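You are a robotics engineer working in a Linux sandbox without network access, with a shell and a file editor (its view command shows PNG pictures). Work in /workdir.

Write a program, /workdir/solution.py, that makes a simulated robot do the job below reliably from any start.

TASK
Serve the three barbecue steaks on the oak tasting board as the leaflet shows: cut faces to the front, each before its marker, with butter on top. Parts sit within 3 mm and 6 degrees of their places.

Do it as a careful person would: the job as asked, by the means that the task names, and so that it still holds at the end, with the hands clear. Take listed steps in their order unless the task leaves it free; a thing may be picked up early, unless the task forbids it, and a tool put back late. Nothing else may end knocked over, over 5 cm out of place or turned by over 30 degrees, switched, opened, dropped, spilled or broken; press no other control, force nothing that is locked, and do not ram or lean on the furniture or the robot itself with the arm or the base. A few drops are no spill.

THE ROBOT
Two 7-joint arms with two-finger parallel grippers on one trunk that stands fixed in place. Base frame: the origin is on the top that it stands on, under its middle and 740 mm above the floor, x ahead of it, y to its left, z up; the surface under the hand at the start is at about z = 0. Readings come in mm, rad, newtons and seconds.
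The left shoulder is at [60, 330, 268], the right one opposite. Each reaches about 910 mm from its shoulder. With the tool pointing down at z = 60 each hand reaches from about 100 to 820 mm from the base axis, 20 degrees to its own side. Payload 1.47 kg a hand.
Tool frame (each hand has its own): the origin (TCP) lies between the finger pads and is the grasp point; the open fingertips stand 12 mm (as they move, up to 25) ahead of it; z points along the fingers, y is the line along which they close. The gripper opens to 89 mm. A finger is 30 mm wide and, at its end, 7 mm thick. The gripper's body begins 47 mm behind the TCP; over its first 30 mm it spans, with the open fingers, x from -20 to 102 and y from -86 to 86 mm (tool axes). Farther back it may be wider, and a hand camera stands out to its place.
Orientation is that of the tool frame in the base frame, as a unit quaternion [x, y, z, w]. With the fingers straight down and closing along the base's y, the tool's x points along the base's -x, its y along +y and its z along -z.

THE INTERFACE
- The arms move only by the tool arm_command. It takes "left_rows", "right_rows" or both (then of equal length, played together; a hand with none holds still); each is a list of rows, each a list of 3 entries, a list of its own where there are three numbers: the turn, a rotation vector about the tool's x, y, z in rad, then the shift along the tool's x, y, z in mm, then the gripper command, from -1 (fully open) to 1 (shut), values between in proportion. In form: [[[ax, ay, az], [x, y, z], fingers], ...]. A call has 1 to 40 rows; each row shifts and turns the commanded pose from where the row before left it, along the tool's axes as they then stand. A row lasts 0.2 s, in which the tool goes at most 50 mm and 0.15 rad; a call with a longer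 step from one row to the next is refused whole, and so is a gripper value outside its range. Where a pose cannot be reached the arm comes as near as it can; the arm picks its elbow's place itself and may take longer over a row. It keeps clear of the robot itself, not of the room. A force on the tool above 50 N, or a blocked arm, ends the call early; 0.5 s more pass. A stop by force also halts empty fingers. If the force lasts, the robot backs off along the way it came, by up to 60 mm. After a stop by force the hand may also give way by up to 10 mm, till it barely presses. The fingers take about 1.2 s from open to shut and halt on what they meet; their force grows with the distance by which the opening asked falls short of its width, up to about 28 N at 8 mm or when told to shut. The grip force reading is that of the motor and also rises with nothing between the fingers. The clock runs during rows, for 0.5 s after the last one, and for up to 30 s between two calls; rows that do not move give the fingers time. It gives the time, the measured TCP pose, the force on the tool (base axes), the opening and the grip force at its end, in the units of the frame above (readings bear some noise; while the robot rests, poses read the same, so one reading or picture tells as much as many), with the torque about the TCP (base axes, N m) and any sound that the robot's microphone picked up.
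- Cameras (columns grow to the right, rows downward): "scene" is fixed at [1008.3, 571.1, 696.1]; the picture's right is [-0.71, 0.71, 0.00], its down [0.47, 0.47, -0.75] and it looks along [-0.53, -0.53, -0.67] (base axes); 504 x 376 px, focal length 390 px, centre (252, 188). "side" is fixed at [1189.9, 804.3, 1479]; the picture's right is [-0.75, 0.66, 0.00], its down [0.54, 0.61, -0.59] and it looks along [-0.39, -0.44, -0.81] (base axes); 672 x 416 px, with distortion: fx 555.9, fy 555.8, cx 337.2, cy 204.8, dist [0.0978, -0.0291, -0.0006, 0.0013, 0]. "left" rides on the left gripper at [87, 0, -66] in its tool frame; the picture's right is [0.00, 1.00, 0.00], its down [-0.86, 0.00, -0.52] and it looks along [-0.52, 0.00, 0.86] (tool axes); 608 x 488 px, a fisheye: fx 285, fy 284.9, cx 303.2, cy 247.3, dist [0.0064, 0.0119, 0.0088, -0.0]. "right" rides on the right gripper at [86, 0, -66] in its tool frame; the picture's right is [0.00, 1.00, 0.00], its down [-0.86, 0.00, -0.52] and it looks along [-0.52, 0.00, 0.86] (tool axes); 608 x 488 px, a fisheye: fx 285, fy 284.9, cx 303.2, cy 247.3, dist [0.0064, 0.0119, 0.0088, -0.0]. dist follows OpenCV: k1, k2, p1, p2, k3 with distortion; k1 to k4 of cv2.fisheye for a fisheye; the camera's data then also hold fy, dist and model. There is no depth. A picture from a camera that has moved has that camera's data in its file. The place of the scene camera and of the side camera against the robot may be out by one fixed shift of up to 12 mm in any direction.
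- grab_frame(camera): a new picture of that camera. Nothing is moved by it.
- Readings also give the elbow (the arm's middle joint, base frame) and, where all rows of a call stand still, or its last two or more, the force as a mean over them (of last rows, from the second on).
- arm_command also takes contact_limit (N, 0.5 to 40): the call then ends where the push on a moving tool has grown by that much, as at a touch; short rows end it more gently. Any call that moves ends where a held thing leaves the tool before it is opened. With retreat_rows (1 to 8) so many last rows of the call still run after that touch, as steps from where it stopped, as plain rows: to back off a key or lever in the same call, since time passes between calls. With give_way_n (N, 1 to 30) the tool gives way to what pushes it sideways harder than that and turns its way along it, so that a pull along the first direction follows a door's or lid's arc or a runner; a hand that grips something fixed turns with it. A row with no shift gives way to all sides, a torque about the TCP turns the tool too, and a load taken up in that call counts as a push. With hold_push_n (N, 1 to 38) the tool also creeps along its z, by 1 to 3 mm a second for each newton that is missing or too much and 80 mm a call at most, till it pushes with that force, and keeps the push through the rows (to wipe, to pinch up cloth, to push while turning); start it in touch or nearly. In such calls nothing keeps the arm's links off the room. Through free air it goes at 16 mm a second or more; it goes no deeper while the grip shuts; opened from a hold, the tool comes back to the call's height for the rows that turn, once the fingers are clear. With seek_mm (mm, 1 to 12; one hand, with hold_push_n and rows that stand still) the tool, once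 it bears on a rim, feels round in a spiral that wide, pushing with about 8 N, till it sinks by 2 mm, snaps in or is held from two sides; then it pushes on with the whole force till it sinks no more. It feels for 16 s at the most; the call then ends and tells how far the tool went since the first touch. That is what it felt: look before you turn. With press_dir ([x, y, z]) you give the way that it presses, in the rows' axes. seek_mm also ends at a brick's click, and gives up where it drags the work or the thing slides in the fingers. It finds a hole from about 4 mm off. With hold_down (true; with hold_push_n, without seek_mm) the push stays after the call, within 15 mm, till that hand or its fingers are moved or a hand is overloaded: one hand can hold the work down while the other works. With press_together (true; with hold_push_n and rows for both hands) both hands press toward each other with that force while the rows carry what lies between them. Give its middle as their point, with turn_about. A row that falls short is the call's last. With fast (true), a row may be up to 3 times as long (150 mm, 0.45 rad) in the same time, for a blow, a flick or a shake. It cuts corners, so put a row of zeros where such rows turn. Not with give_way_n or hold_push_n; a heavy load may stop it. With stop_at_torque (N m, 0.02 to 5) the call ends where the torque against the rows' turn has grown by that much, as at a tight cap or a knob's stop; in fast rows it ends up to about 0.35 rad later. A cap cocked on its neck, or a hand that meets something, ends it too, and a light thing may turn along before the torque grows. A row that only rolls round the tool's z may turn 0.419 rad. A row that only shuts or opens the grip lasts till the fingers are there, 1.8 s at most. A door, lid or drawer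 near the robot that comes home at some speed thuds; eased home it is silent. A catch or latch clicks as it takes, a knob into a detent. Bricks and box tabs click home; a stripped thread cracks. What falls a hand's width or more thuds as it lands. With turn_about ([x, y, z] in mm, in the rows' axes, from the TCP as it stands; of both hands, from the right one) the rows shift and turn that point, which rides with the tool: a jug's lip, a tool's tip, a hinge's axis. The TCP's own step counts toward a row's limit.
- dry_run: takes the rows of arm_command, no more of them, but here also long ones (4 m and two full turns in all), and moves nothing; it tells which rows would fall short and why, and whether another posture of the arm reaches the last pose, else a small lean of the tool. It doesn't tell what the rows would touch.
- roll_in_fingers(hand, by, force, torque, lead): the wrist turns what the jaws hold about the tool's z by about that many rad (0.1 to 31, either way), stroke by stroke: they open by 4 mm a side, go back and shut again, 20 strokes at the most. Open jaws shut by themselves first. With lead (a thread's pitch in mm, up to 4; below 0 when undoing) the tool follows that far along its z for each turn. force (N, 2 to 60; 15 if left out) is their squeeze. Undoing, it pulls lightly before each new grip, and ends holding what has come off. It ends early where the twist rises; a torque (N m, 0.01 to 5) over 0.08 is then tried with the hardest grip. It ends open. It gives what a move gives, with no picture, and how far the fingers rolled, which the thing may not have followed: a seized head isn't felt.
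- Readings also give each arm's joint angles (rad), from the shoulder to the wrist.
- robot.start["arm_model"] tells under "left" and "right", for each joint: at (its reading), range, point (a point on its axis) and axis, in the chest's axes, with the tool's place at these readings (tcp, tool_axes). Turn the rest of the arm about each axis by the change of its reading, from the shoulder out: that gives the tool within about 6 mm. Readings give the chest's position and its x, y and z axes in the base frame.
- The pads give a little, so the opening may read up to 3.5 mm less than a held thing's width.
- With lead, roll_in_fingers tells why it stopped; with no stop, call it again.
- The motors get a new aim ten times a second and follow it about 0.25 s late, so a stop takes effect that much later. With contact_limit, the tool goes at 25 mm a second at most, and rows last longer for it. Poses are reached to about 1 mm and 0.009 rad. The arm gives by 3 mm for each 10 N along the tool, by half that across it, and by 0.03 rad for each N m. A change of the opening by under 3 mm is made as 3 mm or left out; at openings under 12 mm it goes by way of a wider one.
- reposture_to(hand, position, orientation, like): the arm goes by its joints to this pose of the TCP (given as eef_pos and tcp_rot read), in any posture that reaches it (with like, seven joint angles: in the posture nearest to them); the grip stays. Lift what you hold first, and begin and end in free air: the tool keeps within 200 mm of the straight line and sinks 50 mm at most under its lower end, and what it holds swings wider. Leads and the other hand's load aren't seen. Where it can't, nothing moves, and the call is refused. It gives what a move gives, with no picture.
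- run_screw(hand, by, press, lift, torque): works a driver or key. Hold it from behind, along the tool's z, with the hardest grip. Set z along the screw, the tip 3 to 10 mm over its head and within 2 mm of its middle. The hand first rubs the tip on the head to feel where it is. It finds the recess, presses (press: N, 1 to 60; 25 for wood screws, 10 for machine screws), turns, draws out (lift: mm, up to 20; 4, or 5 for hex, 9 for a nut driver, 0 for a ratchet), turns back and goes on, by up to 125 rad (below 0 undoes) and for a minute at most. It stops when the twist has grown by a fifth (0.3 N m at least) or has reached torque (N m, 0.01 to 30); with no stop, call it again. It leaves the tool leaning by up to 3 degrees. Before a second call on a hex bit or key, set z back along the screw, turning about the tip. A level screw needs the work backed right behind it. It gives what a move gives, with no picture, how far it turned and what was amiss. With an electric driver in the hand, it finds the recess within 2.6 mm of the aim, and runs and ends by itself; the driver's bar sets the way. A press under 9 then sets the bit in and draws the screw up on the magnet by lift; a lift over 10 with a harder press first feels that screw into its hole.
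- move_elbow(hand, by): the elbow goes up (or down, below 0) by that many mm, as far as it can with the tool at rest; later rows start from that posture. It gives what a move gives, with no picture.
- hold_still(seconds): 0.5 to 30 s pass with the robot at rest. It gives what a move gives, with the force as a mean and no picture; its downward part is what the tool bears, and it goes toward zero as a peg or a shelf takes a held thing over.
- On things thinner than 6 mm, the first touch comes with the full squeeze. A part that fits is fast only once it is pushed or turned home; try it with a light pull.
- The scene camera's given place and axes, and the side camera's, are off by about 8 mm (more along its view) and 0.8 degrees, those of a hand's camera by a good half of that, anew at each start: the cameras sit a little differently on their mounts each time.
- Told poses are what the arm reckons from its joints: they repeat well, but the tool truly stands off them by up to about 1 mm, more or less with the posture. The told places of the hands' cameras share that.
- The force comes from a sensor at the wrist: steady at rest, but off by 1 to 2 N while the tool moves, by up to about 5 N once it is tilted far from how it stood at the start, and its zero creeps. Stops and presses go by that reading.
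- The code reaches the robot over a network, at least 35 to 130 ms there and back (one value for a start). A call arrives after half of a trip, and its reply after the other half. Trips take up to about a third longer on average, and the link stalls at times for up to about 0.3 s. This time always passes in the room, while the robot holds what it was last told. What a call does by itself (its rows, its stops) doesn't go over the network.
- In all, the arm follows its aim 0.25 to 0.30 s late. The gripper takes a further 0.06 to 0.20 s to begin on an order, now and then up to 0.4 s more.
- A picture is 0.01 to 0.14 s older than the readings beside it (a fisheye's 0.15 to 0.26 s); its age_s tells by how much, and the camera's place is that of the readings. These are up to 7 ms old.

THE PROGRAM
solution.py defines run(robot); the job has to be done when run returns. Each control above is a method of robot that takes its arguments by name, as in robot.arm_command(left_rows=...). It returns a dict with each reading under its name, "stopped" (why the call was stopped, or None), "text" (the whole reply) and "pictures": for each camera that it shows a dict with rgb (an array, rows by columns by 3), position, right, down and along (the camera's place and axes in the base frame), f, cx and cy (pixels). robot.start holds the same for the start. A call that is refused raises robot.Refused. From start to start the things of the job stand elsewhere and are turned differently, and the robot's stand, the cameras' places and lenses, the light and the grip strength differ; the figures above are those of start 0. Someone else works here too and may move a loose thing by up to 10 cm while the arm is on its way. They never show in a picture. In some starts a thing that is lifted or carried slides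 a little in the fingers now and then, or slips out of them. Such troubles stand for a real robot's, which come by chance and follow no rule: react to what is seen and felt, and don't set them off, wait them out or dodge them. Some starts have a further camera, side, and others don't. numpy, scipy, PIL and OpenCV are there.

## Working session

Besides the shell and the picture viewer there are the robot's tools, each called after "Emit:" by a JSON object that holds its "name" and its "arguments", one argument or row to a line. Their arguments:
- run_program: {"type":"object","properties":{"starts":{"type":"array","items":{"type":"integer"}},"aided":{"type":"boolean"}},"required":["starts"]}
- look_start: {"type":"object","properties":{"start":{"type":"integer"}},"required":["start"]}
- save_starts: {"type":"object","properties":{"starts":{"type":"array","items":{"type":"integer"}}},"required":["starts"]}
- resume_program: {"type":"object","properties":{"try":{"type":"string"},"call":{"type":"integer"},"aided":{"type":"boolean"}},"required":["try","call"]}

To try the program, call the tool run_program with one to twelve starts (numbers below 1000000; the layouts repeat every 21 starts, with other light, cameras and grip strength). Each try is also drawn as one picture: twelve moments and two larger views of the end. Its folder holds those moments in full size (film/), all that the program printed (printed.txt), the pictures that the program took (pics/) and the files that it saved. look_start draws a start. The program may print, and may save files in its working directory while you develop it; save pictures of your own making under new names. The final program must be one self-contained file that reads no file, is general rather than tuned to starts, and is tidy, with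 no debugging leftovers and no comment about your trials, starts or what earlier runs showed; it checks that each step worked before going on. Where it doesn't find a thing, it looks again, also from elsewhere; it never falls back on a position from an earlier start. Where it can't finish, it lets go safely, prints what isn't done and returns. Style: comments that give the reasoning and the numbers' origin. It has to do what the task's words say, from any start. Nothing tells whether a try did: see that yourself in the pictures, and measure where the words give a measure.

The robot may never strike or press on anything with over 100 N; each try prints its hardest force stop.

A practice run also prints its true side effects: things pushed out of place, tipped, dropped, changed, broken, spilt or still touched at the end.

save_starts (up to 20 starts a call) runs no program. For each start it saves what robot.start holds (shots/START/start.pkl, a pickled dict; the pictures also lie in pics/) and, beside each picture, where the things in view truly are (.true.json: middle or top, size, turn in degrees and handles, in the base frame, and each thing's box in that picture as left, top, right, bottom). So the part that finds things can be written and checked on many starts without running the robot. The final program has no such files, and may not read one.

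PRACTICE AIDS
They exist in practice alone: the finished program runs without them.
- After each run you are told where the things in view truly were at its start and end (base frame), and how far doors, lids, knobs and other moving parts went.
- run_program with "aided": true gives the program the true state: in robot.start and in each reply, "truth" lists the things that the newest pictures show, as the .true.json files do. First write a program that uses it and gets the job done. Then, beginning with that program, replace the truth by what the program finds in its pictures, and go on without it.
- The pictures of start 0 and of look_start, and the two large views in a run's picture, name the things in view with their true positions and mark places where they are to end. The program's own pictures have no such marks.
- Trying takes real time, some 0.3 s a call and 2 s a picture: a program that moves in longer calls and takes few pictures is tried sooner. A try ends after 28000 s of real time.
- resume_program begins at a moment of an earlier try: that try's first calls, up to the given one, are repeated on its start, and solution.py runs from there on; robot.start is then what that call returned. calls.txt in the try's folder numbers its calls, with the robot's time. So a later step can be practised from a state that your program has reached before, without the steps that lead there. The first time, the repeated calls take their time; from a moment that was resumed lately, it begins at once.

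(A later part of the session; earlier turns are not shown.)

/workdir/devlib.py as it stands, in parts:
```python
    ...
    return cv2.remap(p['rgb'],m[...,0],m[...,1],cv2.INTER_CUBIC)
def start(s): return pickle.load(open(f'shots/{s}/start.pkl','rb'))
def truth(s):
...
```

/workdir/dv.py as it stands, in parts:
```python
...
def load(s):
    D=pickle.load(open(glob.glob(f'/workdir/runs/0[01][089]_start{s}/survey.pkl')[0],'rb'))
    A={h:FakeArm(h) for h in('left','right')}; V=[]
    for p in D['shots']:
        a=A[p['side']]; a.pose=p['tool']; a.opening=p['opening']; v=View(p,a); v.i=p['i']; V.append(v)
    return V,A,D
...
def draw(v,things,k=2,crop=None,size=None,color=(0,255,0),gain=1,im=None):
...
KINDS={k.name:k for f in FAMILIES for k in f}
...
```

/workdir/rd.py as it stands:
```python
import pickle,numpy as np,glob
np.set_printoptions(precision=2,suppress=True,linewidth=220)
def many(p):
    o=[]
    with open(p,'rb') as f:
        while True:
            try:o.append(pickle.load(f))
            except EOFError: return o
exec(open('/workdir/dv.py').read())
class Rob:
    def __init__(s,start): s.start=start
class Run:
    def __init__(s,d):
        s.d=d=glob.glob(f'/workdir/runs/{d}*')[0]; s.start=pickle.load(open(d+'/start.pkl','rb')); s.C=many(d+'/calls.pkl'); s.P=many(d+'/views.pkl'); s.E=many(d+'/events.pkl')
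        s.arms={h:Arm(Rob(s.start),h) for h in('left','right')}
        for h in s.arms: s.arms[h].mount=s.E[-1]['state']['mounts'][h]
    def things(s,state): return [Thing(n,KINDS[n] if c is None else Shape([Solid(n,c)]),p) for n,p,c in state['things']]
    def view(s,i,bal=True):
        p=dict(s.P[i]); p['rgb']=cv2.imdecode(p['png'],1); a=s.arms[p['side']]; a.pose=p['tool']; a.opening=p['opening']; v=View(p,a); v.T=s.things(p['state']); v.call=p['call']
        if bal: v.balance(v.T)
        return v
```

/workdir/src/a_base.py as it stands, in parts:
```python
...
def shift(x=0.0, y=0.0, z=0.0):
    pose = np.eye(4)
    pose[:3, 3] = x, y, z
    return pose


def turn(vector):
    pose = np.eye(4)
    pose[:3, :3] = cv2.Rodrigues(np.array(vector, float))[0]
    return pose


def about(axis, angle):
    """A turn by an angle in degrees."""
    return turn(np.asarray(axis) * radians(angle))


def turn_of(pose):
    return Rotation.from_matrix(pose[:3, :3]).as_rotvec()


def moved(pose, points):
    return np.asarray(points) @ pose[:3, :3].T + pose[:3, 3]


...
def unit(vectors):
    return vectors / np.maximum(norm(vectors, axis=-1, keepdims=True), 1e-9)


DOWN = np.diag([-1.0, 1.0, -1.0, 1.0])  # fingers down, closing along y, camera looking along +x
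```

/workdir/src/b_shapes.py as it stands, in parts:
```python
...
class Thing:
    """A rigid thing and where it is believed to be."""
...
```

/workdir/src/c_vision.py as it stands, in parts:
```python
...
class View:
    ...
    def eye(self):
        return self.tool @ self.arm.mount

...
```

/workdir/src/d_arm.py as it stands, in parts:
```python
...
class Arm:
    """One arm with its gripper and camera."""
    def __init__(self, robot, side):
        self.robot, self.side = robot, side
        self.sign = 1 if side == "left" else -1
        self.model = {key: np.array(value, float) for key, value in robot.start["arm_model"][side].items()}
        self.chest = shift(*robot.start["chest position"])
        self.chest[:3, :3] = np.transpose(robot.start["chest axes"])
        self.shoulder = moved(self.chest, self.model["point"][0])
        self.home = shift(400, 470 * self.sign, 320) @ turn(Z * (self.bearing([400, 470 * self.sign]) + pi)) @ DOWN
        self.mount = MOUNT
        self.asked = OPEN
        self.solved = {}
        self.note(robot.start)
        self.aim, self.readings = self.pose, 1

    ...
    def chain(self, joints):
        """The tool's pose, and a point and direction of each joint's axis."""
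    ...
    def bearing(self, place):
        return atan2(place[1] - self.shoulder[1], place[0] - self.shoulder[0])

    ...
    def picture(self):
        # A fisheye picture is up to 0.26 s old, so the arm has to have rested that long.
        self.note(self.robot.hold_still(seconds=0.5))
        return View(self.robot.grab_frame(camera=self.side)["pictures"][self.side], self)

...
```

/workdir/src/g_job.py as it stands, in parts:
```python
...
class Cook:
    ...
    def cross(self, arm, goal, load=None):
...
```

View /workdir/v/arm1.png

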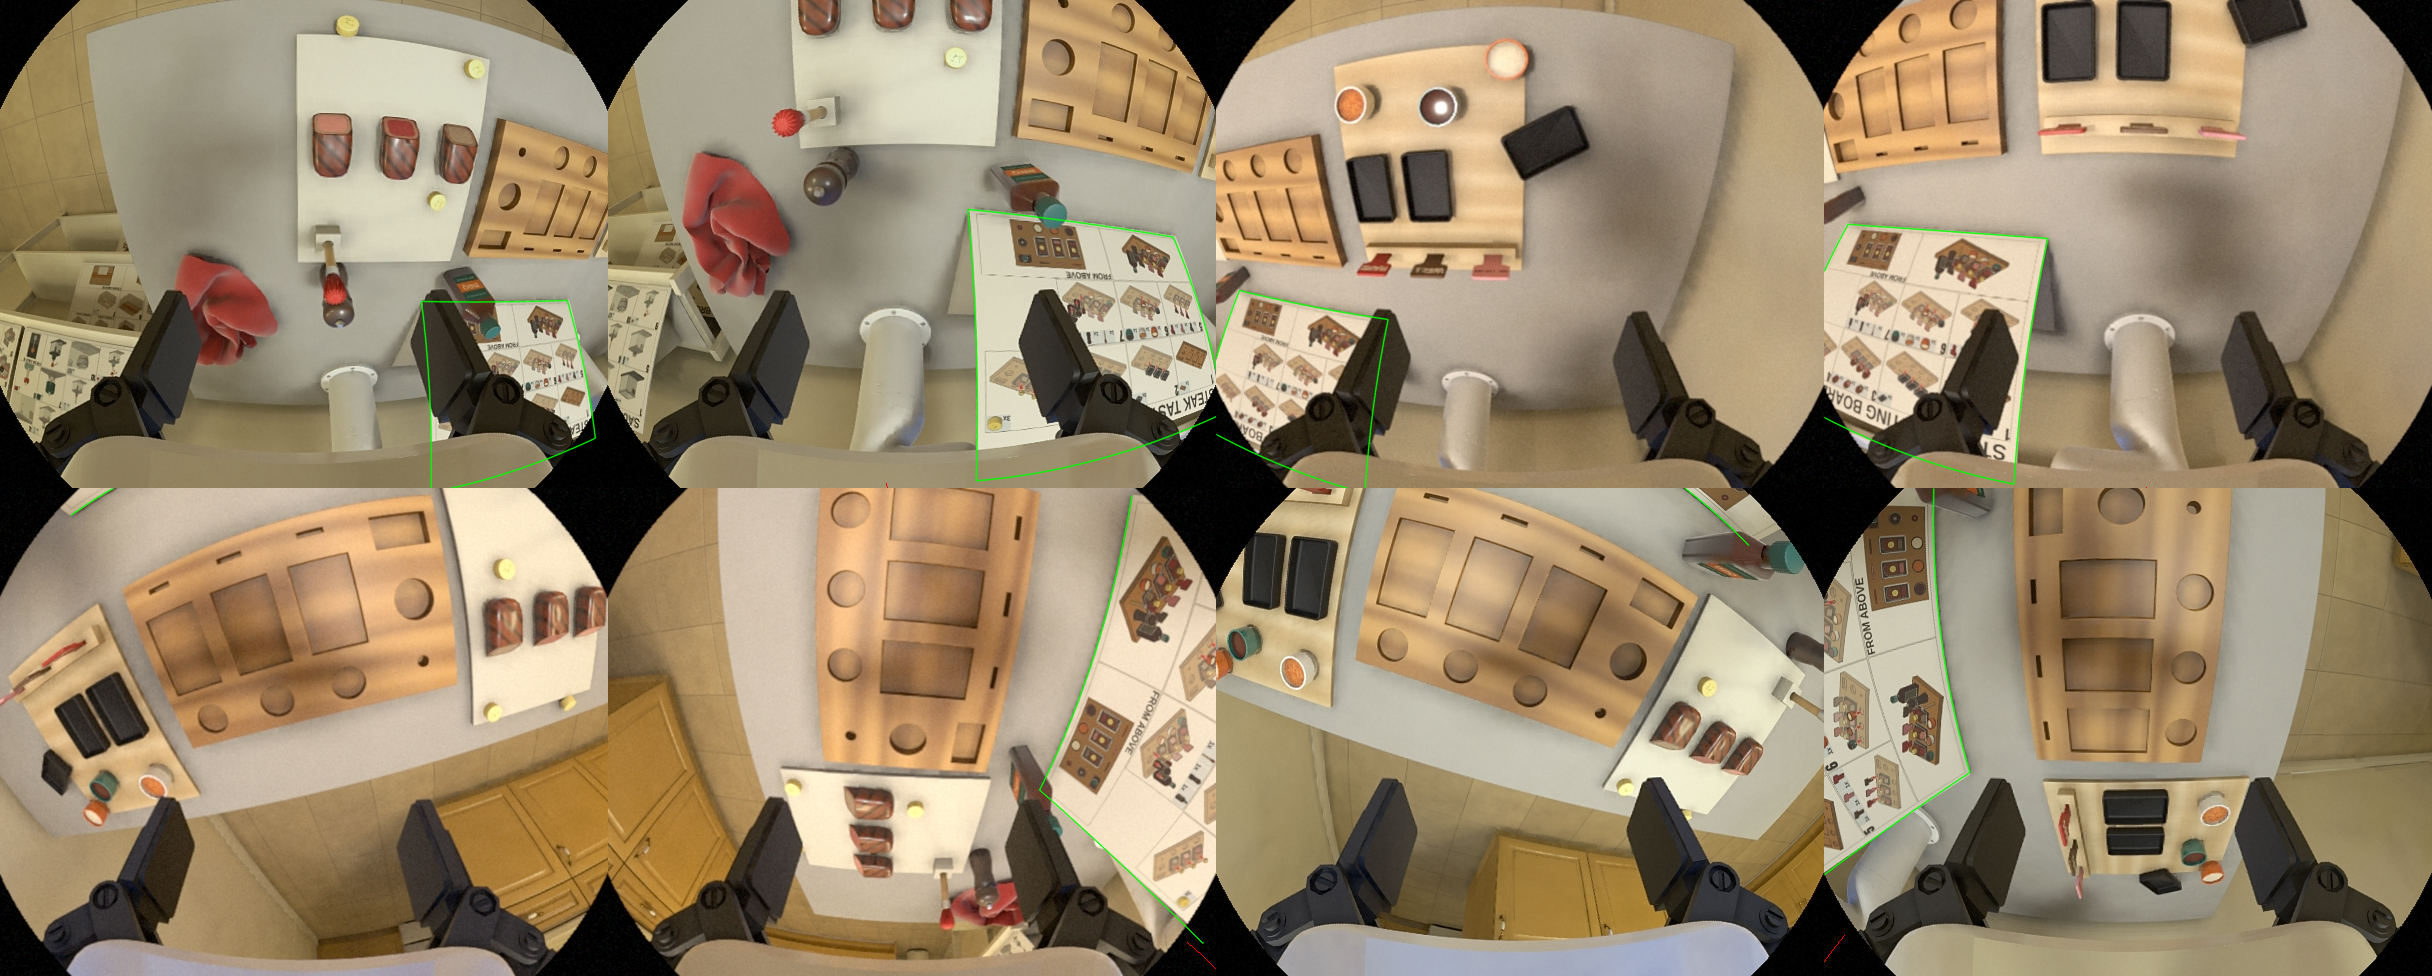

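```bash
cd /workdir; cat > t20.py <<'E'
from rd import *
ims=[]
for s in range(21):
    S=pickle.load(open(f'shots/{s}/start.pkl','rb'))
    S=S if 'arm_model' in S else S['start']
    if 'side' not in S['pictures']: continue
    p=S['pictures']['side']; Rm=np.array([p['right'],p['down'],p['along']]); K=np.array([[p['f'],0,p['cx']],[0,p.get('fy',p['f']),p['cy']],[0,0,1]])
    pr=lambda P: cv2.projectPoints((np.array(P,float)-p['position'])@Rm.T,np.zeros(3),np.zeros(3),K,np.array(p.get('dist',[0]*5),float))[0][:,0]
    k=3; im=cv2.resize(np.uint8(p['rgb']),None,fx=k,fy=k,interpolation=cv2.INTER_CUBIC)
    a=Arm(Rob(S),'left'); _,P,A=a.chain(a.joints)
    lat=A[1]*-np.sign(A[1][1]); al=-A[2]
    def line(a,b,c): cv2.polylines(im,[np.int32((pr(np.linspace(a,b,5))+.5)*k)],False,c,1,cv2.LINE_AA)
    line(P[0]*[1,1,0],P[0],(255,0,0)); line(P[0],P[2],(255,0,0)); line(P[2],P[3],(255,0,0)); line(P[3],P[4],(255,0,0))
    for d in(50,100): line(P[0]+lat*d,P[0]+lat*d+al*200,(0,0,255)); line(P[0]-lat*d,P[0]-lat*d+al*20,(0,160,0))
    for d in(0,100,200): line(P[0]+al*d,P[0]+al*d+lat*100,(0,0,255))
    c=(pr([P[0]+al*80])[0]*k).astype(int); c=np.clip(c,[220,220],np.array(im.shape[1::-1])-220)
    cr=im[c[1]-220:c[1]+220,c[0]-220:c[0]+220].copy(); cv2.putText(cr,f'{s} {a.joints[:3]}',(3,15),0,.5,(255,255,0),1); ims.append(cr)
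print(len(ims)); ims=ims[:6]
cv2.imwrite('v/arm2.png',np.vstack([np.hstack(ims[:3]),np.hstack(ims[3:])])[...,::-1])
E
python t20.py
```

```text
21
```

View /workdir/v/arm2.png

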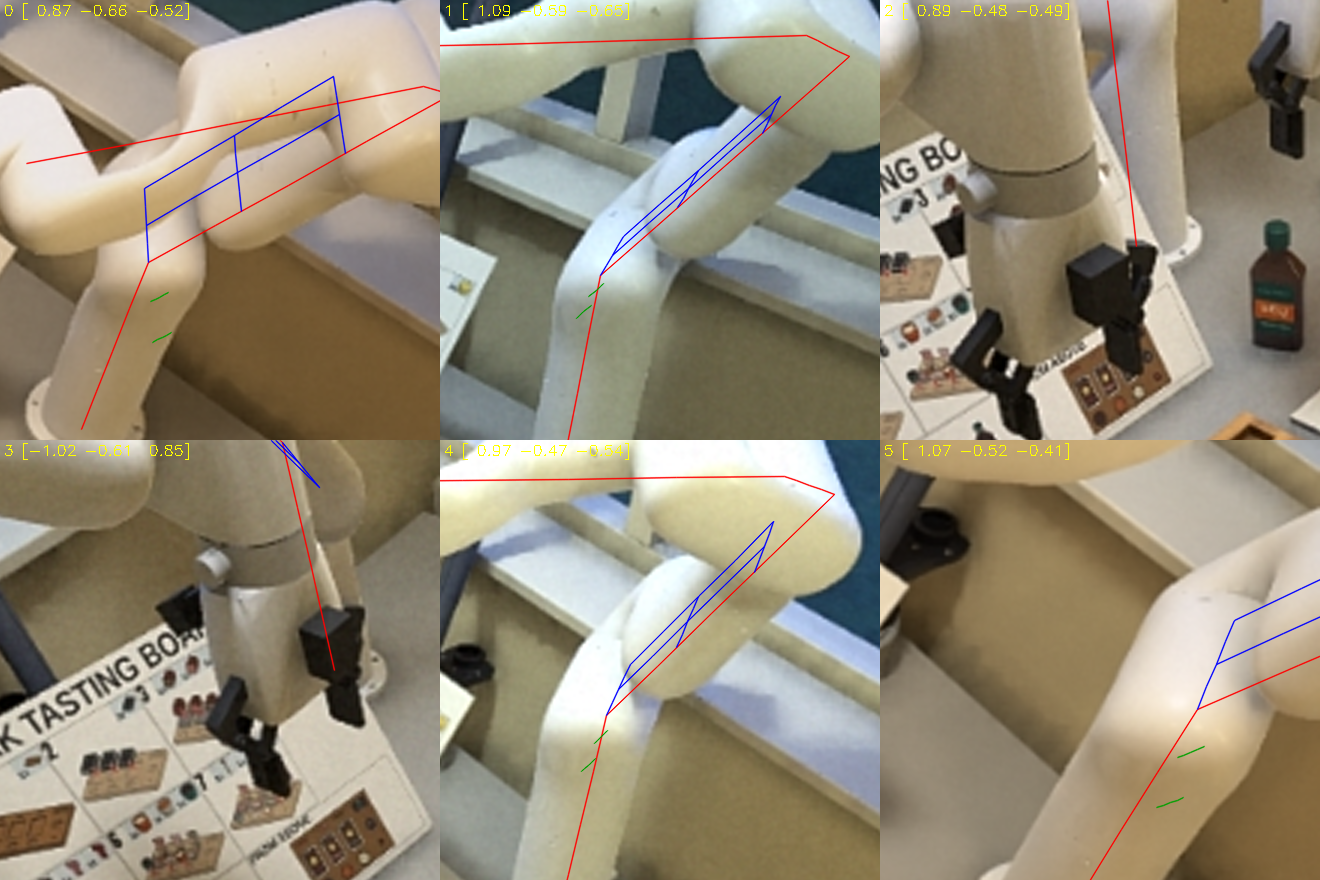

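```bash
cd /workdir; cat > t21.py <<'E'
from rd import *
for s in range(21):
    f=pickle.load(open(f'v/found{s}.pkl','rb')); tb=dict(f['slabs'])['table']; L=[p for n,p in f['things'] if n=='leaflet']
    S=pickle.load(open(f'shots/{s}/start.pkl','rb')); S=S if 'arm_model' in S else S['start']
    far=[(n[:4],p[:2,3].round()) for n,p in f['things'] if n not in('leaflet',) and 'tray' not in n and np.hypot(p[0,3]-60,abs(p[1,3])-330)>545 and abs(p[1,3])>100]
    print(s,'table x',tb[:,0].min().round(),tb[:,0].max().round(),'y',tb[:,1].min().round(),tb[:,1].max().round(),'corners',[moved(L[0],[x,147,283]).round() for x in(210,-210)] if L else None,' '.join(f'{n}{p[0]:.0f},{p[1]:.0f}' for n,p in far))
R=Run('011_start0')
def sim(a,q,poses):
    for pose in poses:
        for _ in range(3):
            t,P,A=a.chain(q); miss=np.r_[pose[:3,3]-t[:3,3],1000*turn_of(pose@inv(t))]; J=np.c_[np.cross(A,t[:3,3]-P),1000*A]
            q=q+J@np.linalg.solve(J.T@J+100*np.eye(6),miss)
    return q
prev=R.start;k=0
for i,(n,kw,r) in enumerate(R.C,1):
    for h in('left','right'):
        if h+'_rows' in kw and len(kw[h+'_rows'])>12 and not r['stopped'] and k<22:
            a=R.arms[h]; q=np.array(prev[h+'_joint angles']); p=a.chain(q)[0]; poses=[]
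            for t,sft,g in kw[h+'_rows']: p=p@shift(*sft)@turn(t); poses.append(p)
            print(i,q[:3],sim(a,q,poses)[:3],np.array(r[h+'_joint angles'])[:3]);k+=1
    if 'left_joint angles' in r: prev=r
E
python t21.py
```

```text
0 table x 0.0 726.0 y -756.0 714.0 corners [array([134., 136., 284.]), array([ 102., -283.,  284.])] butt688,385 butt662,227 barb608,-346 chil626,-240 hors656,-420
1 table x 0.0 726.0 y -732.0 714.0 corners [array([144., 238., 285.]), array([ 119., -182.,  286.])] butt659,443 butt651,266 barb628,-327 chil628,-249 hors680,-406
2 table x 0.0 726.0 y -726.0 714.0 corners [array([128., 207., 285.]), array([ 129., -213.,  284.])] butt622,299 butt696,329 barb642,-322 chil634,-253 hors685,-408
3 table x 0.0 726.0 y -750.0 714.0 corners [array([164., 176., 285.]), array([ 146., -244.,  286.])] butt674,221 butt678,357 mill651,416 barb625,-320 chil600,-248 hors672,-475
4 table x 0.0 726.0 y -750.0 714.0 corners [array([143., 239., 285.]), array([ 130., -181.,  284.])] butt671,232 butt638,356 barb624,-320 chil626,-241 hors666,-478
5 table x 0.0 726.0 y -834.0 618.0 corners [array([137., 143., 286.]), array([ 161., -276.,  283.])] butt660,294 butt667,143 butt683,206 barb613,-411 chil634,-340 hors670,-513
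6 table x 0.0 726.0 y -744.0 714.0 corners [array([166., 222., 285.]), array([ 108., -194.,  286.])] butt672,191 butt634,372 barb613,-348 chil626,-241 hors656,-408
7 table x 0.0 726.0 y -726.0 714.0 corners [array([147., 255., 284.]), array([ 123., -165.,  284.])] butt683,278 butt647,191 chil631,-276 hors689,-396
8 table x 0.0 726.0 y -744.0 714.0 corners [array([ 92., 197., 282.]), array([ 157., -218.,  284.])] butt649,195 butt685,332 butt649,384 barb624,-321 chil625,-242
9 table x 0.0 726.0 y -828.0 714.0 corners [array([141., 220., 283.]), array([ 141., -200.,  286.])] butt673,184 barb606,-341 chil601,-248 hors682,-233
10 table x 0.0 726.0 y -726.0 714.0 corners [array([142., 241., 284.]), array([ 122., -179.,  286.])] butt622,368 barb624,-320 chil641,-383 hors635,-479
11 table x 0.0 726.0 y -726.0 714.0 corners [array([155., 164., 286.]), array([ 147., -256.,  286.])] butt685,239 barb642,-328 chil645,-249 hors648,-436
12 table x 0.0 726.0 y -756.0 714.0 corners [array([141., 223., 285.]), array([ 125., -196.,  282.])] butt647,440 butt687,298 barb625,-320 hors599,-474
13 table x 0.0 726.0 y -726.0 714.0 corners None butt675,221 barb641,-322 chil643,-249 hors598,-474
14 table x 0.0 678.0 y -678.0 762.0 corners [array([123., 171., 286.]), array([ 144., -249.,  285.])] 
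15 table x 0.0 726.0 y -738.0 714.0 corners [array([ 75., 159., 285.]), array([ 141., -256.,  284.])] butt641,277 butt652,368 butt654,215 barb638,-303 hors587,-471
16 table x 0.0 726.0 y -792.0 666.0 corners [array([121., 177., 285.]), array([ 145., -242.,  287.])] butt688,301 butt654,403 barb629,-386 chil628,-304 hors682,-500
17 table x 0.0 726.0 y -732.0 714.0 corners [array([173., 243., 285.]), array([ 119., -174.,  286.])] butt693,195 butt633,313 barb626,-320 chil617,-259 hors615,-468
18 table x 0.0 726.0 y -732.0 714.0 corners [array([103., 180., 285.]), array([ 143., -238.,  284.])] butt659,382 butt655,116 butt688,334 barb631,-387 chil637,-232 hors664,-484
19 table x 0.0 726.0 y -732.0 714.0 corners [array([126., 212., 286.]), array([ 122., -208.,  286.])] butt642,240 barb629,-320 chil628,-241 hors603,-414
20 table x 0.0 726.0 y -744.0 714.0 corners [array([115., 190., 287.]), array([ 145., -229.,  285.])] butt632,337 butt624,187 barb624,-319 chil626,-242 hors690,-334
8 [-0.46 -0.05  0.14] [-0.39  0.02  0.19] [-0.37  0.02  0.17]
14 [-0.26 -0.63  0.28] [-0.06 -0.13  0.11] [-0.04 -0.13  0.09]
17 [-0.04 -0.13  0.09] [-0.42 -0.39  0.03] [-0.45 -0.38  0.04]
21 [-0.46 -0.05  0.14] [-0.39  0.02  0.18] [-0.37  0.02  0.16]
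27 [-0.26 -0.63  0.28] [-0.06 -0.13  0.1 ] [-0.04 -0.13  0.09]
33 [0.29 0.39 0.39] [ 0.2  -0.03  0.26] [ 0.19 -0.03  0.26]
36 [ 0.19 -0.03  0.27] [0.44 0.63 0.17] [0.44 0.62 0.16]
39 [0.44 0.62 0.17] [ 0.74  0.37 -0.04] [ 0.74  0.37 -0.04]
42 [ 0.74  0.37 -0.04] [ 0.4  -0.49 -0.62] [ 0.37 -0.48 -0.61]
43 [-0.45 -0.38  0.04] [0.22 0.35 0.42] [0.24 0.35 0.41]
46 [0.24 0.35 0.41] [ 0.13 -0.07  0.28] [ 0.13 -0.07  0.28]
49 [ 0.13 -0.07  0.28] [0.36 0.56 0.23] [0.37 0.56 0.21]
52 [0.37 0.56 0.21] [0.65 0.32 0.03] [0.65 0.33 0.02]
55 [0.65 0.33 0.02] [ 0.32 -0.46 -0.56] [ 0.27 -0.45 -0.53]
66 [ 0.26  0.5  -0.61] [ 0.82  0.28 -0.34] [ 0.83  0.29 -0.36]
91 [ 0.59  0.24 -0.56] [ 0.96  0.42 -0.36] [ 0.95  0.41 -0.36]
118 [ 0.72  0.26 -0.53] [ 1.03  0.56 -0.34] [ 1.02  0.56 -0.33]
136 [ 1.13  0.54 -0.3 ] [ 0.68 -0.61 -0.81] [ 0.68 -0.61 -0.8 ]
150 [ 0.53  0.33 -0.52] [ 1.04  0.64 -0.28] [ 1.02  0.64 -0.26]
168 [ 1.09  0.24 -0.34] [ 0.53  0.17 -0.89] [ 0.55  0.17 -0.91]
179 [ 0.55  0.38 -0.71] [ 1.15  0.5  -0.49] [ 1.17  0.5  -0.51]
188 [ 1.18  0.51 -0.51] [ 1.17  0.55 -0.5 ] [ 1.17  0.54 -0.49]
```

```bash
cd /workdir; cat > t22.py <<'E'
from rd import *
ims=[]
for s,c in ((0,'side'),(4,'side'),(12,'scene')):
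    S=pickle.load(open(f'shots/{s}/start.pkl','rb')); S=S if 'arm_model' in S else S['start']
    p=S['pictures'][c]; Rm=np.array([p['right'],p['down'],p['along']]); K=np.array([[p['f'],0,p['cx']],[0,p.get('fy',p['f']),p['cy']],[0,0,1]])
    pr=lambda P: cv2.projectPoints((np.array(P,float)-p['position'])@Rm.T,np.zeros(3),np.zeros(3),K,np.array(p.get('dist',[0]*5),float))[0][:,0]
    k=3; im=cv2.resize(np.uint8(p['rgb']),None,fx=k,fy=k,interpolation=cv2.INTER_CUBIC)
    print(s,c,np.round(p['position']))
    def line(a,b,c): cv2.polylines(im,[np.int32((pr(np.linspace(a,b,9))+.5)*k)],False,c,1,cv2.LINE_AA)
    for y in (-500,0,500):
        for x,col in((-90,(255,0,0)),(-140,(0,0,255))):
            line([x,y,0],[x,y,400],col)
            for z in range(0,401,100): line([x,y-40,z],[x,y+40,z],col)
    cc=(pr([[-100,0,200]])[0]*k).astype(int); cc=np.clip(cc,[550,250],np.array(im.shape[1::-1])-[550,250])
    ims.append(im[cc[1]-250:cc[1]+250,cc[0]-550:cc[0]+550])
cv2.imwrite('v/sill1.png',np.vstack(ims)[...,::-1])
E
python t22.py
```

```text
0 side [1190.  804. 1479.]
4 side [1154. 1248. 1201.]
12 scene [1189. 1130. 1230.]
```

View /workdir/v/sill1.png

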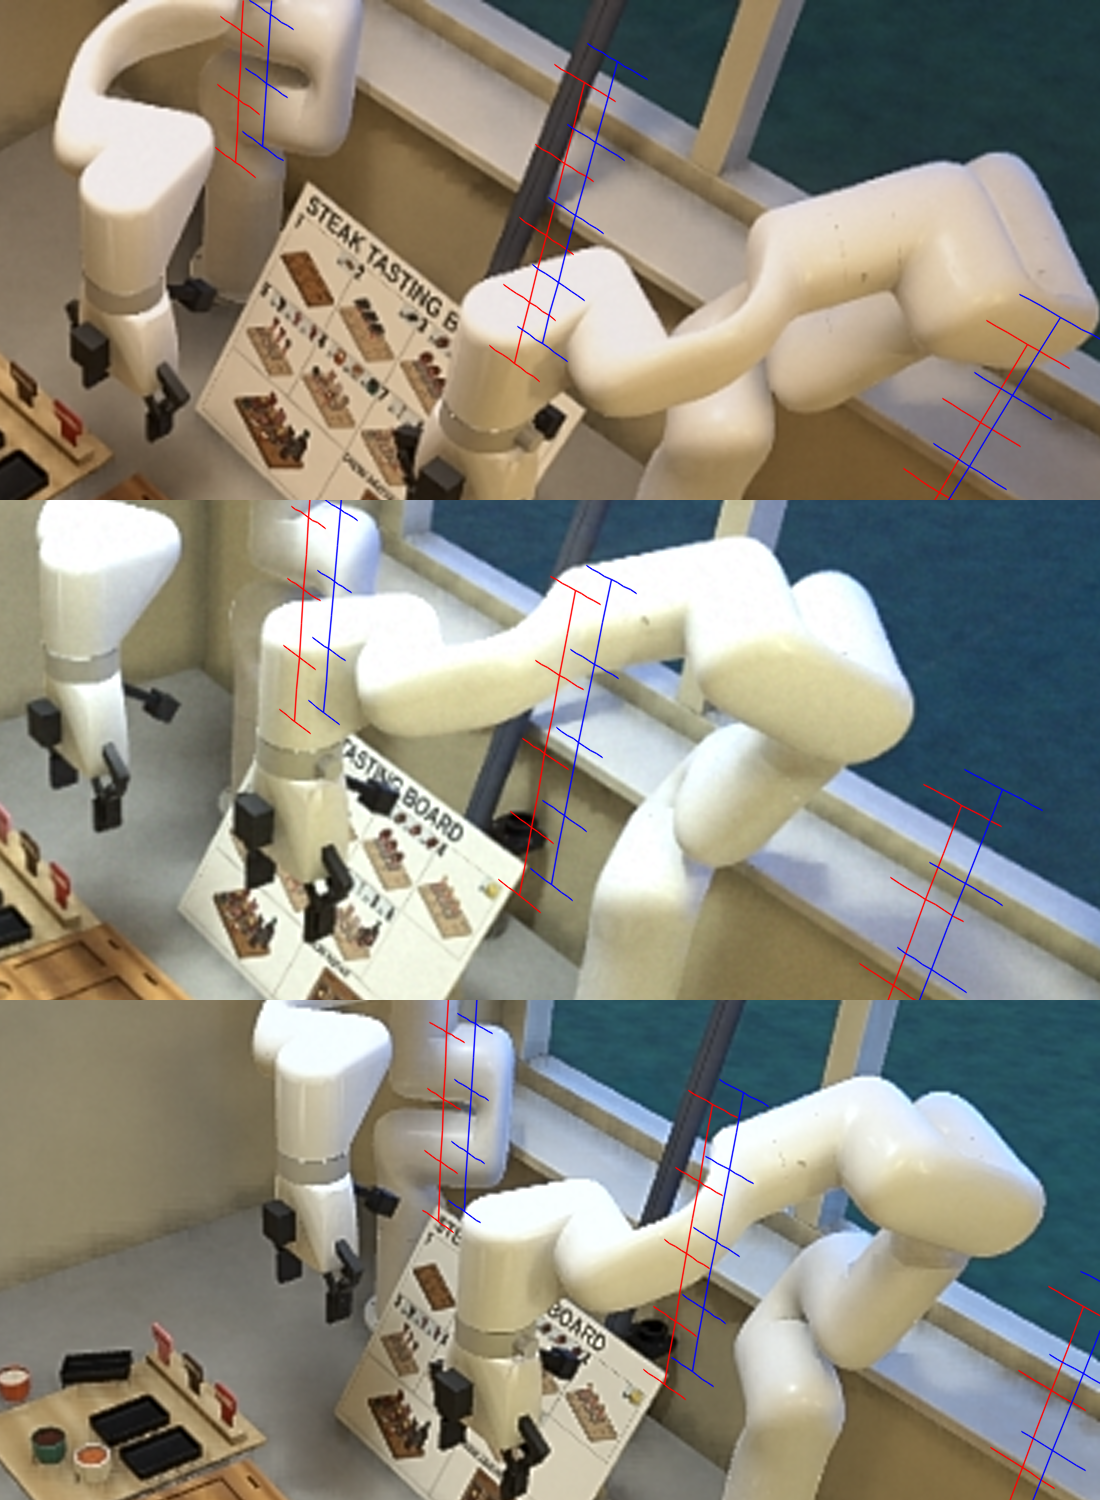

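```bash
cd /workdir; cat > t23.py <<'E'
from rd import *
R=Run('011_start0')
def solve(a,pose,j3):
    place,direction=pose[:3,3],pose[:3,2]; free=[0,1,3,4,5]
    q=np.array([-a.sign*a.bearing(place)-j3,0,j3,2,0,1.2,0])
    for _ in range(40):
        t,P,A=a.chain(q); miss=np.r_[place-t[:3,3],200*(direction-t[:3,2])]
        if norm(miss)<1: return q,P,A
        J=np.c_[np.cross(A,t[:3,3]-P),200*np.cross(A,t[:3,2])][free]; st=np.linalg.solve(J@J.T+100*np.eye(5),J@miss); q[free]+=st*min(1,.5/norm(st))
def clear(a,P,A,corner):
    al=unit(P[2]-P[0]); lat=A[1]*-np.sign(A[1][1])*a.sign
    core=np.array([P[0]+al*u+lat*v for u,v in [(u,v) for u in range(0,111,10) for v in range(0,73,12)]+[(110+183*s,72*(1-s)) for s in np.linspace(0,1,12)]])
    E=np.vstack([corner+np.outer(np.arange(0,150,8),[.46,0,-.887]),corner+np.outer(np.arange(0,150,8),[0,-a.sign,0])])
    return cdist(core,E).min()-47
for name,h,corner,p in(('0','left',(146,238,286),(690,384,15)),('1','left',(144,238,285),(659,443,15)),('4','left',(143,239,285),(638,356,15)),('7','left',(147,255,284),(683,278,15)),('12','left',(141,223,285),(687,298,15)),('2','left',(128,207,285),(696,329,15)),('5','right',(161,-276,283),(670,-513,25)),('5b','right',(161,-276,283),(613,-411,25)),('16','right',(145,-242,287),(682,-500,25))):
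    a=R.arms[h]; print(name,p)
    for ln in(-15,0,15,30):
        pose=shift(*p)@turn(Z*a.bearing(p))@about(Y,-ln)@DOWN; o=[]
        for j3 in(0.4,0,-0.4,-0.8,-1.1,-1.4):
            r=solve(a,pose,j3); o.append('   ---------------' if r is None else f'{r[0][0]:5.2f},{r[0][1]:4.2f} [{clear(a,r[1],r[2],np.array(corner)):4.0f}]')
        print('  lean',ln,*o)
E
python t23.py; head -8 runs/011_start0/calls.txt | cut -c1-200
```

```text
0 (690, 384, 15)
  lean -15 -0.29,1.11 [  -6] -0.09,1.07 [ -12]  0.11,1.11 [ -19]  0.28,1.22 [ -26]  0.36,1.34 [ -37]  0.40,1.48 [ -39]
  lean 0 -0.39,0.86 [   1] -0.09,0.81 [   2]  0.22,0.86 [   7]  0.48,1.01 [   1]  0.62,1.20 [ -17]  0.70,1.44 [ -43]
  lean 15 -0.46,0.75 [   4] -0.09,0.69 [   9]  0.29,0.75 [  21]  0.60,0.92 [  14]  0.78,1.14 [  -8]  0.89,1.45 [ -40]
  lean 30 -0.56,0.75 [   5] -0.09,0.67 [  10]  0.38,0.75 [  24]  0.70,0.92 [  15]  0.90,1.15 [  -9]  1.03,1.55 [ -32]
1 (659, 443, 15)
  lean -15 -0.43,1.00 [   0] -0.19,0.96 [  -5]  0.06,1.00 [ -10]  0.26,1.13 [ -17]  0.37,1.28 [ -31]  0.42,1.46 [ -41]
  lean 0 -0.51,0.79 [   3] -0.19,0.74 [   3]  0.14,0.79 [   9]  0.42,0.95 [   6]  0.58,1.15 [ -12]  0.67,1.42 [ -37]
  lean 15 -0.58,0.69 [   4] -0.19,0.63 [   8]  0.21,0.69 [  21]  0.54,0.86 [  18]  0.73,1.09 [  -4]  0.85,1.43 [ -39]
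  lean 30 -0.68,0.71 [   6] -0.19,0.62 [   8]  0.31,0.71 [  24]  0.63,0.87 [  19]  0.84,1.11 [  -6]  1.00,1.54 [ -35]
4 (638, 356, 15)
  lean -15 -0.33,0.88 [  -2] -0.05,0.83 [  -1]  0.24,0.88 [   5]  0.49,1.03 [  -1]  0.62,1.20 [ -18]  0.69,1.43 [ -39]
  lean 0 -0.40,0.70 [   2] -0.05,0.65 [  10]  0.31,0.70 [  24]  0.62,0.86 [  19]  0.80,1.08 [  -3]  0.91,1.39 [ -29]
  lean 15 -0.47,0.61 [   3] -0.05,0.56 [  15]  0.38,0.61 [  34]  0.73,0.78 [  28]  0.94,1.02 [   4]  1.08,1.41 [ -28]
  lean 30 -0.56,0.65 [   3] -0.05,0.57 [  15]  0.47,0.65 [  35]  0.81,0.80 [  27]  1.04,1.05 [   5]  1.22,1.54 [ -29]
7 (683, 278, 15)
  lean -15 -0.13,1.07 [ -20]  0.08,1.03 [ -13]  0.30,1.07 [ -10]  0.48,1.19 [ -20]  0.57,1.32 [ -33]  0.61,1.48 [ -42]
  lean 0 -0.23,0.84 [  -8]  0.08,0.79 [   7]  0.39,0.84 [  14]  0.66,0.99 [   3]  0.81,1.18 [ -16]  0.89,1.43 [ -35]
  lean 15 -0.30,0.73 [  -4]  0.08,0.67 [  16]  0.46,0.73 [  26]  0.78,0.90 [  12]  0.97,1.12 [  -3]  1.08,1.45 [ -34]
  lean 30 -0.39,0.74 [  -6]  0.08,0.66 [  17]  0.56,0.74 [  26]  0.88,0.90 [  14]  1.08,1.14 [   3]  1.22,1.55 [ -17]
12 (687, 298, 15)
  lean -15 -0.16,1.09 [   2]  0.05,1.05 [  -5]  0.26,1.09 [ -11]  0.43,1.20 [ -19]  0.52,1.33 [ -32]  0.56,1.48 [ -38]
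  lean 0 -0.26,0.85 [   9]  0.05,0.80 [  10]  0.36,0.85 [  16]  0.62,1.00 [   9]  0.77,1.19 [  -8]  0.85,1.43 [ -40]
  lean 15 -0.33,0.73 [  12]  0.05,0.68 [  17]  0.43,0.73 [  30]  0.75,0.91 [  21]  0.93,1.13 [  -1]  1.04,1.45 [ -38]
  lean 30 -0.42,0.74 [  13]  0.05,0.66 [  18]  0.52,0.74 [  33]  0.84,0.91 [  22]  1.04,1.15 [  -1]  1.18,1.55 [ -35]
2 (696, 329, 15)
  lean -15 -0.19,1.14 [  15]  0.00,1.10 [   6]  0.19,1.14 [  -5]  0.35,1.24 [ -19]  0.43,1.36 [ -33]  0.47,1.49 [ -36]
  lean 0 -0.30,0.87 [  19]  0.00,0.82 [  14]  0.30,0.87 [  11]  0.56,1.02 [   3]  0.69,1.21 [ -13]  0.77,1.44 [ -39]
  lean 15 -0.37,0.76 [  20]  0.00,0.70 [  19]  0.37,0.76 [  23]  0.68,0.93 [  18]  0.86,1.14 [   0]  0.96,1.45 [ -40]
  lean 30 -0.46,0.76 [  22]  0.00,0.68 [  19]  0.47,0.76 [  26]  0.78,0.92 [  21]  0.97,1.16 [   0]  1.11,1.55 [ -34]
5 (670, -513, 25)
  lean -15 -0.48,1.13 [ -20] -0.29,1.09 [ -21] -0.10,1.13 [ -20]  0.05,1.23 [ -26]  0.13,1.34 [ -37]  0.17,1.47 [ -43]
  lean 0 -0.59,0.86 [  -9] -0.29,0.81 [  -1]  0.01,0.86 [   8]  0.26,1.00 [   0]  0.40,1.19 [ -18]  0.47,1.42 [ -41]
  lean 15 -0.66,0.73 [  -6] -0.29,0.68 [   8]  0.08,0.73 [  21]  0.39,0.90 [  12]  0.56,1.12 [ -10]  0.67,1.42 [ -34]
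  lean 30 -0.75,0.73 [  -6] -0.29,0.65 [   9]  0.17,0.73 [  24]  0.48,0.90 [  13]  0.68,1.13 [  -7]  0.82,1.51 [ -43]
5b (613, -411, 25)
  lean -15 -0.45,0.79 [  -5] -0.15,0.75 [  10]  0.16,0.79 [  18]  0.43,0.94 [   8]  0.58,1.14 [ -11]  0.66,1.39 [ -30]
  lean 0 -0.51,0.62 [   1] -0.15,0.58 [  21]  0.22,0.62 [  34]  0.55,0.78 [  24]  0.75,1.00 [   8]  0.86,1.34 [ -16]
  lean 15 -0.58,0.54 [   2] -0.15,0.49 [  27]  0.29,0.54 [  42]  0.66,0.70 [  32]  0.88,0.94 [  19]  1.03,1.35 [ -11]
  lean 30 -0.68,0.58 [  -2] -0.15,0.50 [  26]  0.39,0.58 [  41]  0.74,0.72 [  32]  0.98,0.96 [  23]  1.17,1.48 [  -6]
16 (682, -500, 25)
  lean -15 -0.43,1.18 [  -3] -0.27,1.15 [ -11] -0.10,1.18 [ -20]  0.03,1.28 [ -32]  0.09,1.38 [ -38]  0.12,1.48 [ -42]
  lean 0 -0.55,0.88 [   1] -0.27,0.84 [  -3]  0.02,0.88 [  -4]  0.27,1.03 [  -9]  0.40,1.20 [ -24]  0.47,1.43 [ -43]
  lean 15 -0.63,0.76 [   2] -0.27,0.70 [   1]  0.10,0.76 [   8]  0.40,0.92 [   6]  0.57,1.14 [ -13]  0.67,1.43 [ -39]
  lean 30 -0.72,0.75 [   4] -0.27,0.67 [   2]  0.19,0.75 [  13]  0.50,0.92 [   9]  0.69,1.14 [ -13]  0.82,1.51 [ -38]
1 1.2 s arm_command
2 5.0 s reposture_to
3 6.4 s arm_command
4 10.1 s reposture_to
5 12.9 s arm_command
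6 14.0 s hold_still
7 14.0 s grab_frame
8 17.5 s arm_command
```

```bash
cd /workdir; python - <<'E'
from rd import *
R=Run('011_start0'); ims=[]
for i,name in((96,'brush'),(91,'mill'),(86,'bottle'),(23,'dish')):
    v=R.view(i); e=[e for e in R.E if e.get('views')==[i]][0]; t=Thing(name,KINDS[name],e['thing'][1])
    a=draw(v,[],2,gain=1.2); b=draw(v,[t,[x for x in v.T if x.name=='board'][0]],2,gain=1.2)
    s=np.s_[2*150:2*440,2*190:2*420]; ims.append(np.vstack([a[s],b[s]]))
cv2.imwrite('v/inhand1.png',np.hstack(ims)[...,::-1])
E
```

```text
(no output)
```

View /workdir/v/inhand1.png

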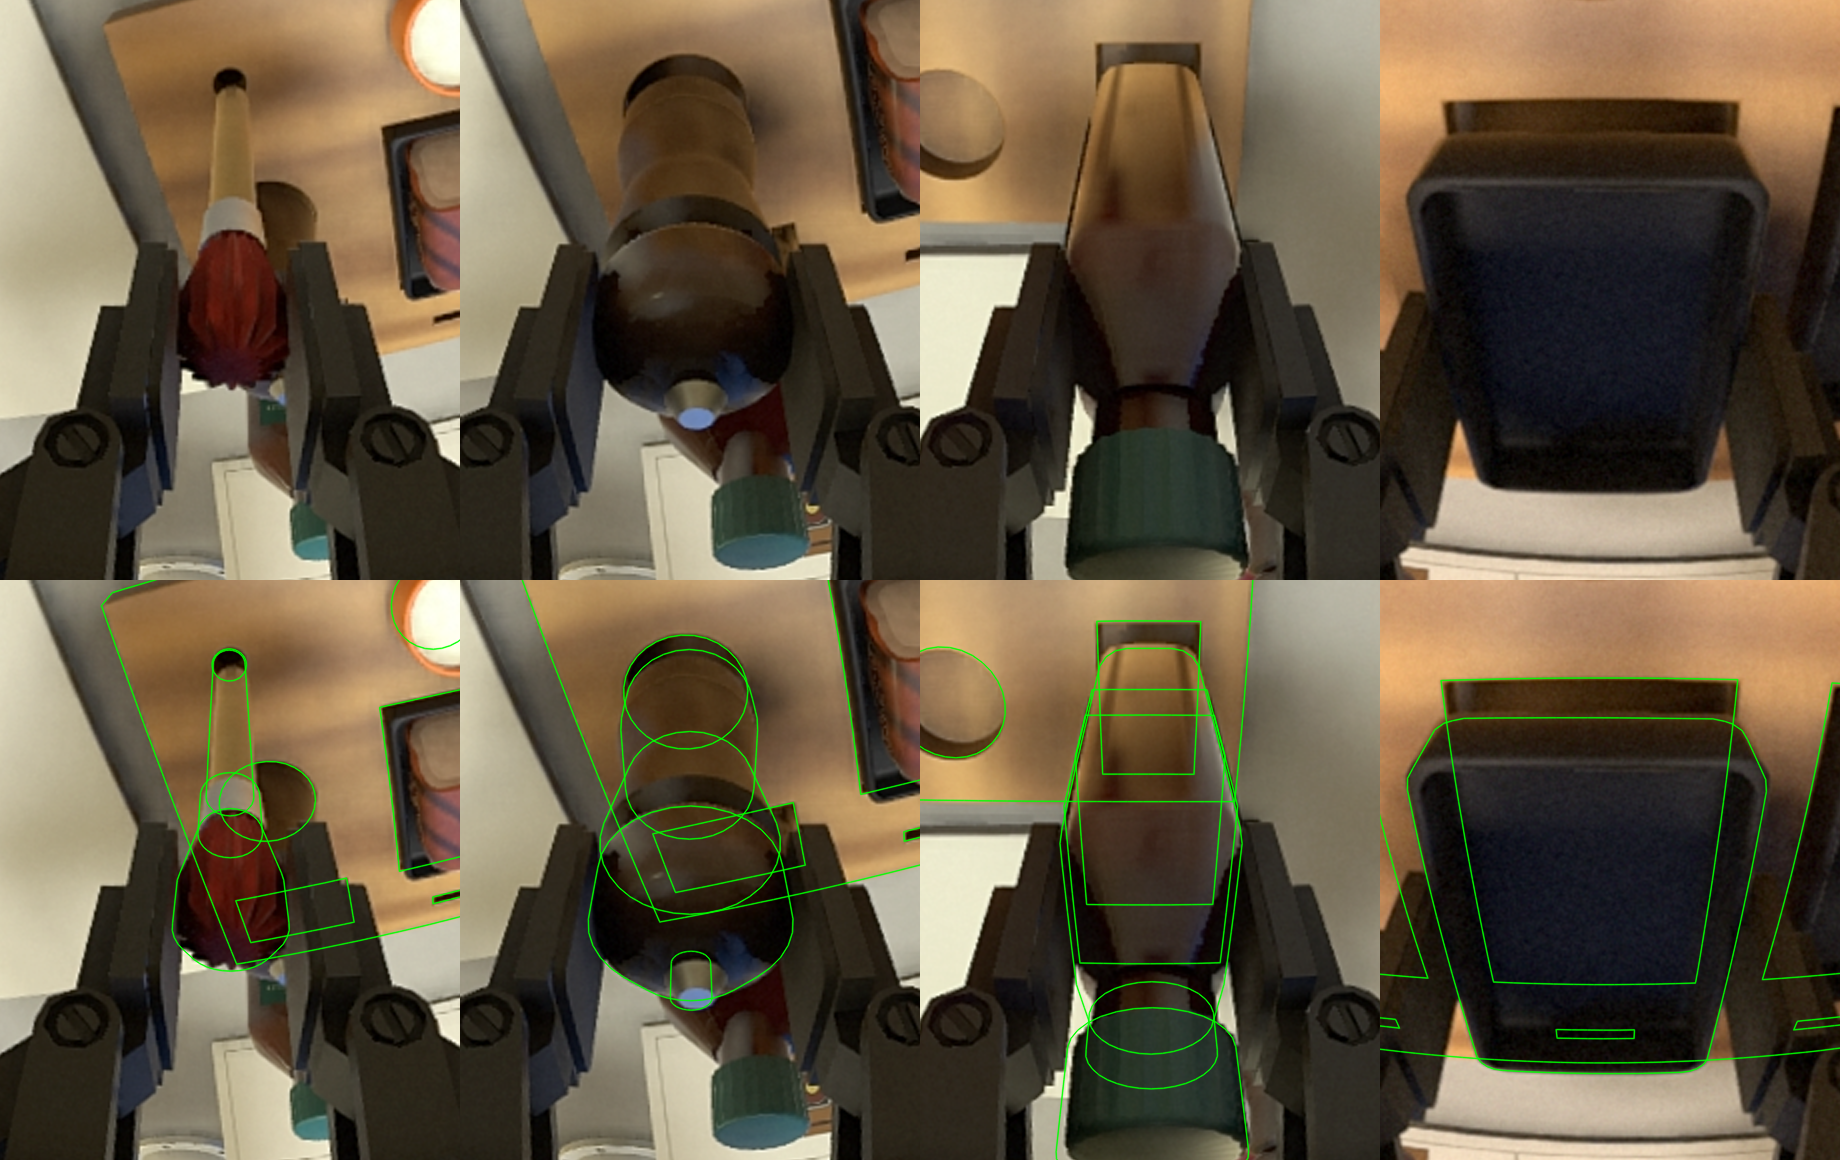

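```bash
cd /workdir; cat t11.py; grep -n "" runs/011_start0/calls.txt | sed -n '96,99p;521,524p;561,564p'; python - <<'E'
from rd import *
R=Run('011_start0')
print(R.C[97][2]['text']); print(R.C[97][2].keys())
E
```

```text
exec(open('/workdir/dv.py').read())
TN={'dish':'cast iron dish','well steak':'well done steak','butter':'herb butter round','well marker':'well done marker','barbecue dip':'barbecue sauce dip','chili dip':'chili flakes dip'}
ALL=[LEAFLET,*TRAYS,*[DISH]*3,*STEAKS,*[BUTTER]*3,*MARKERS,*DIPS,BOTTLE,MILL,BRUSH]
for s in map(int,sys.argv[1:]):
    V,A,D,B=loadcal(s); B.shape=BOARD; t0=time.time()
    for v in V: v.balance([slab('table',oblong(1400,1400,0),-30,0)]); v.expect([])
    known=wide_area(V,'table',-30,0,0)+[B]
    for v in V: v.expect(known)
    known+=wide_area(V,'cloth',0,60,18)
    F=search(ALL,V,known); miss=list(ALL)
    for t in F: miss.remove(t.shape)
    out=[]
    for t in F:
        tr=[x for x in D['truth'] if x['name']==TN.get(t.name,t.name)]
        if tr:
            x=min(tr,key=lambda x:norm(t.centre-x['centre'])); e=norm(t.centre-x['centre']); dy=degrees(wrapped((atan2(t.pose[1,0],t.pose[0,0])-radians(x['yaw']))*t.shape.fold))
            if e>3 or abs(lean(t.pose)-x['tilt'])>8 or abs(dy)>8 or t.mark<.78: out.append(f"{t.name} {t.share:.2f} {t.odds:.1f} e{e:.0f} l{lean(t.pose):.0f}/{x['tilt']} y{dy:.0f}")
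        elif t.shape in LARGE: out.append(f'{t.name[:4]} {t.share:.2f} {t.odds:.1f} {t.pose[0,3]:.0f},{t.pose[1,3]:.0f},{degrees(turn_of(t.pose)[2]):.0f}')
        else: out.append(f'{t.name} {t.share:.2f} {t.odds:.1f} {t.centre[0]:.0f},{t.centre[1]:.0f} l{lean(t.pose):.0f}')
    print(s,f'{time.time()-t0:.0f}s',len(known),'MISS',[k.name for k in miss],' | '.join(out),flush=True)
    pickle.dump(dict(things=[(t.name,t.pose) for t in F],slabs=[(t.name,t.shape.corners) for t in known if t is not B]),open(f'v/found{s}.pkl','wb'))
96:96 182.3 s arm_command
97:97 183.1 s arm_command
98:98 184.7 s arm_command
99:99 186.3 s arm_command
521:521 752.6 s arm_command
522:522 753.4 s arm_command
523:523 755.0 s arm_command
524:524 756.6 s arm_command
561:561 798.4 s arm_command
562:562 799.2 s arm_command
563:563 801.1 s arm_command
564:564 802.5 s arm_command
time_s: 184.7
left_eef_pos: [400.6, 470.3, 320.5]
left_tcp_rot: [0.981, 0.196, 0.0, 0.001]
left_wrist_force: [-0.7, 0.1, -0.2]
left_moment: [-0.02, -0.1, 0.0]
left_opening: 88.9
left_finger_force: 0.0
left_joint angles: [0.304, -0.457, -0.555, 2.14, -0.236, 1.401, 0.229]
left_elbow: [-17.0, 383.1, 551.0]
right_eef_pos: [482.9, -32.1, 49.6]
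right_tcp_rot: [1.0, -0.017, -0.001, 0.002]
right_wrist_force: [0.1, 0.1, -2.2]
right_moment: [-0.01, 0.0, 0.0]
right_opening: 58.0
right_finger_force: 22.6
right_joint angles: [0.944, 0.442, -0.344, 2.04, 0.225, 0.698, 0.49]
right_elbow: [174.0, -202.9, 512.0]
right joints allow a turn about the tool's z of: [3.142, -4.363]
chest position: [-0.1, 0.0, 268.0]
chest axes: [[1.0, 0.0, 0.0], [0.0, 1.0, 0.0], [0.0, 0.0, 1.0]]
stopped in row 5 (right hand): the force on the tool changed by as much as was asked; the commanded pose now lies on the row's line, as far along as the tool got
dict_keys(['stopped', 'text', 'time_s', 'left_eef_pos', 'left_tcp_rot', 'left_wrist_force', 'left_moment', 'left_opening', 'left_finger_force', 'left_joint angles', 'left_elbow', 'right_eef_pos', 'right_tcp_rot', 'right_wrist_force', 'right_moment', 'right_opening', 'right_finger_force', 'right_joint angles', 'right_elbow', "right joints allow a turn about the tool's z of", 'chest position', 'chest axes', 'stopped in row 5 (right hand)', 'truth'])
```

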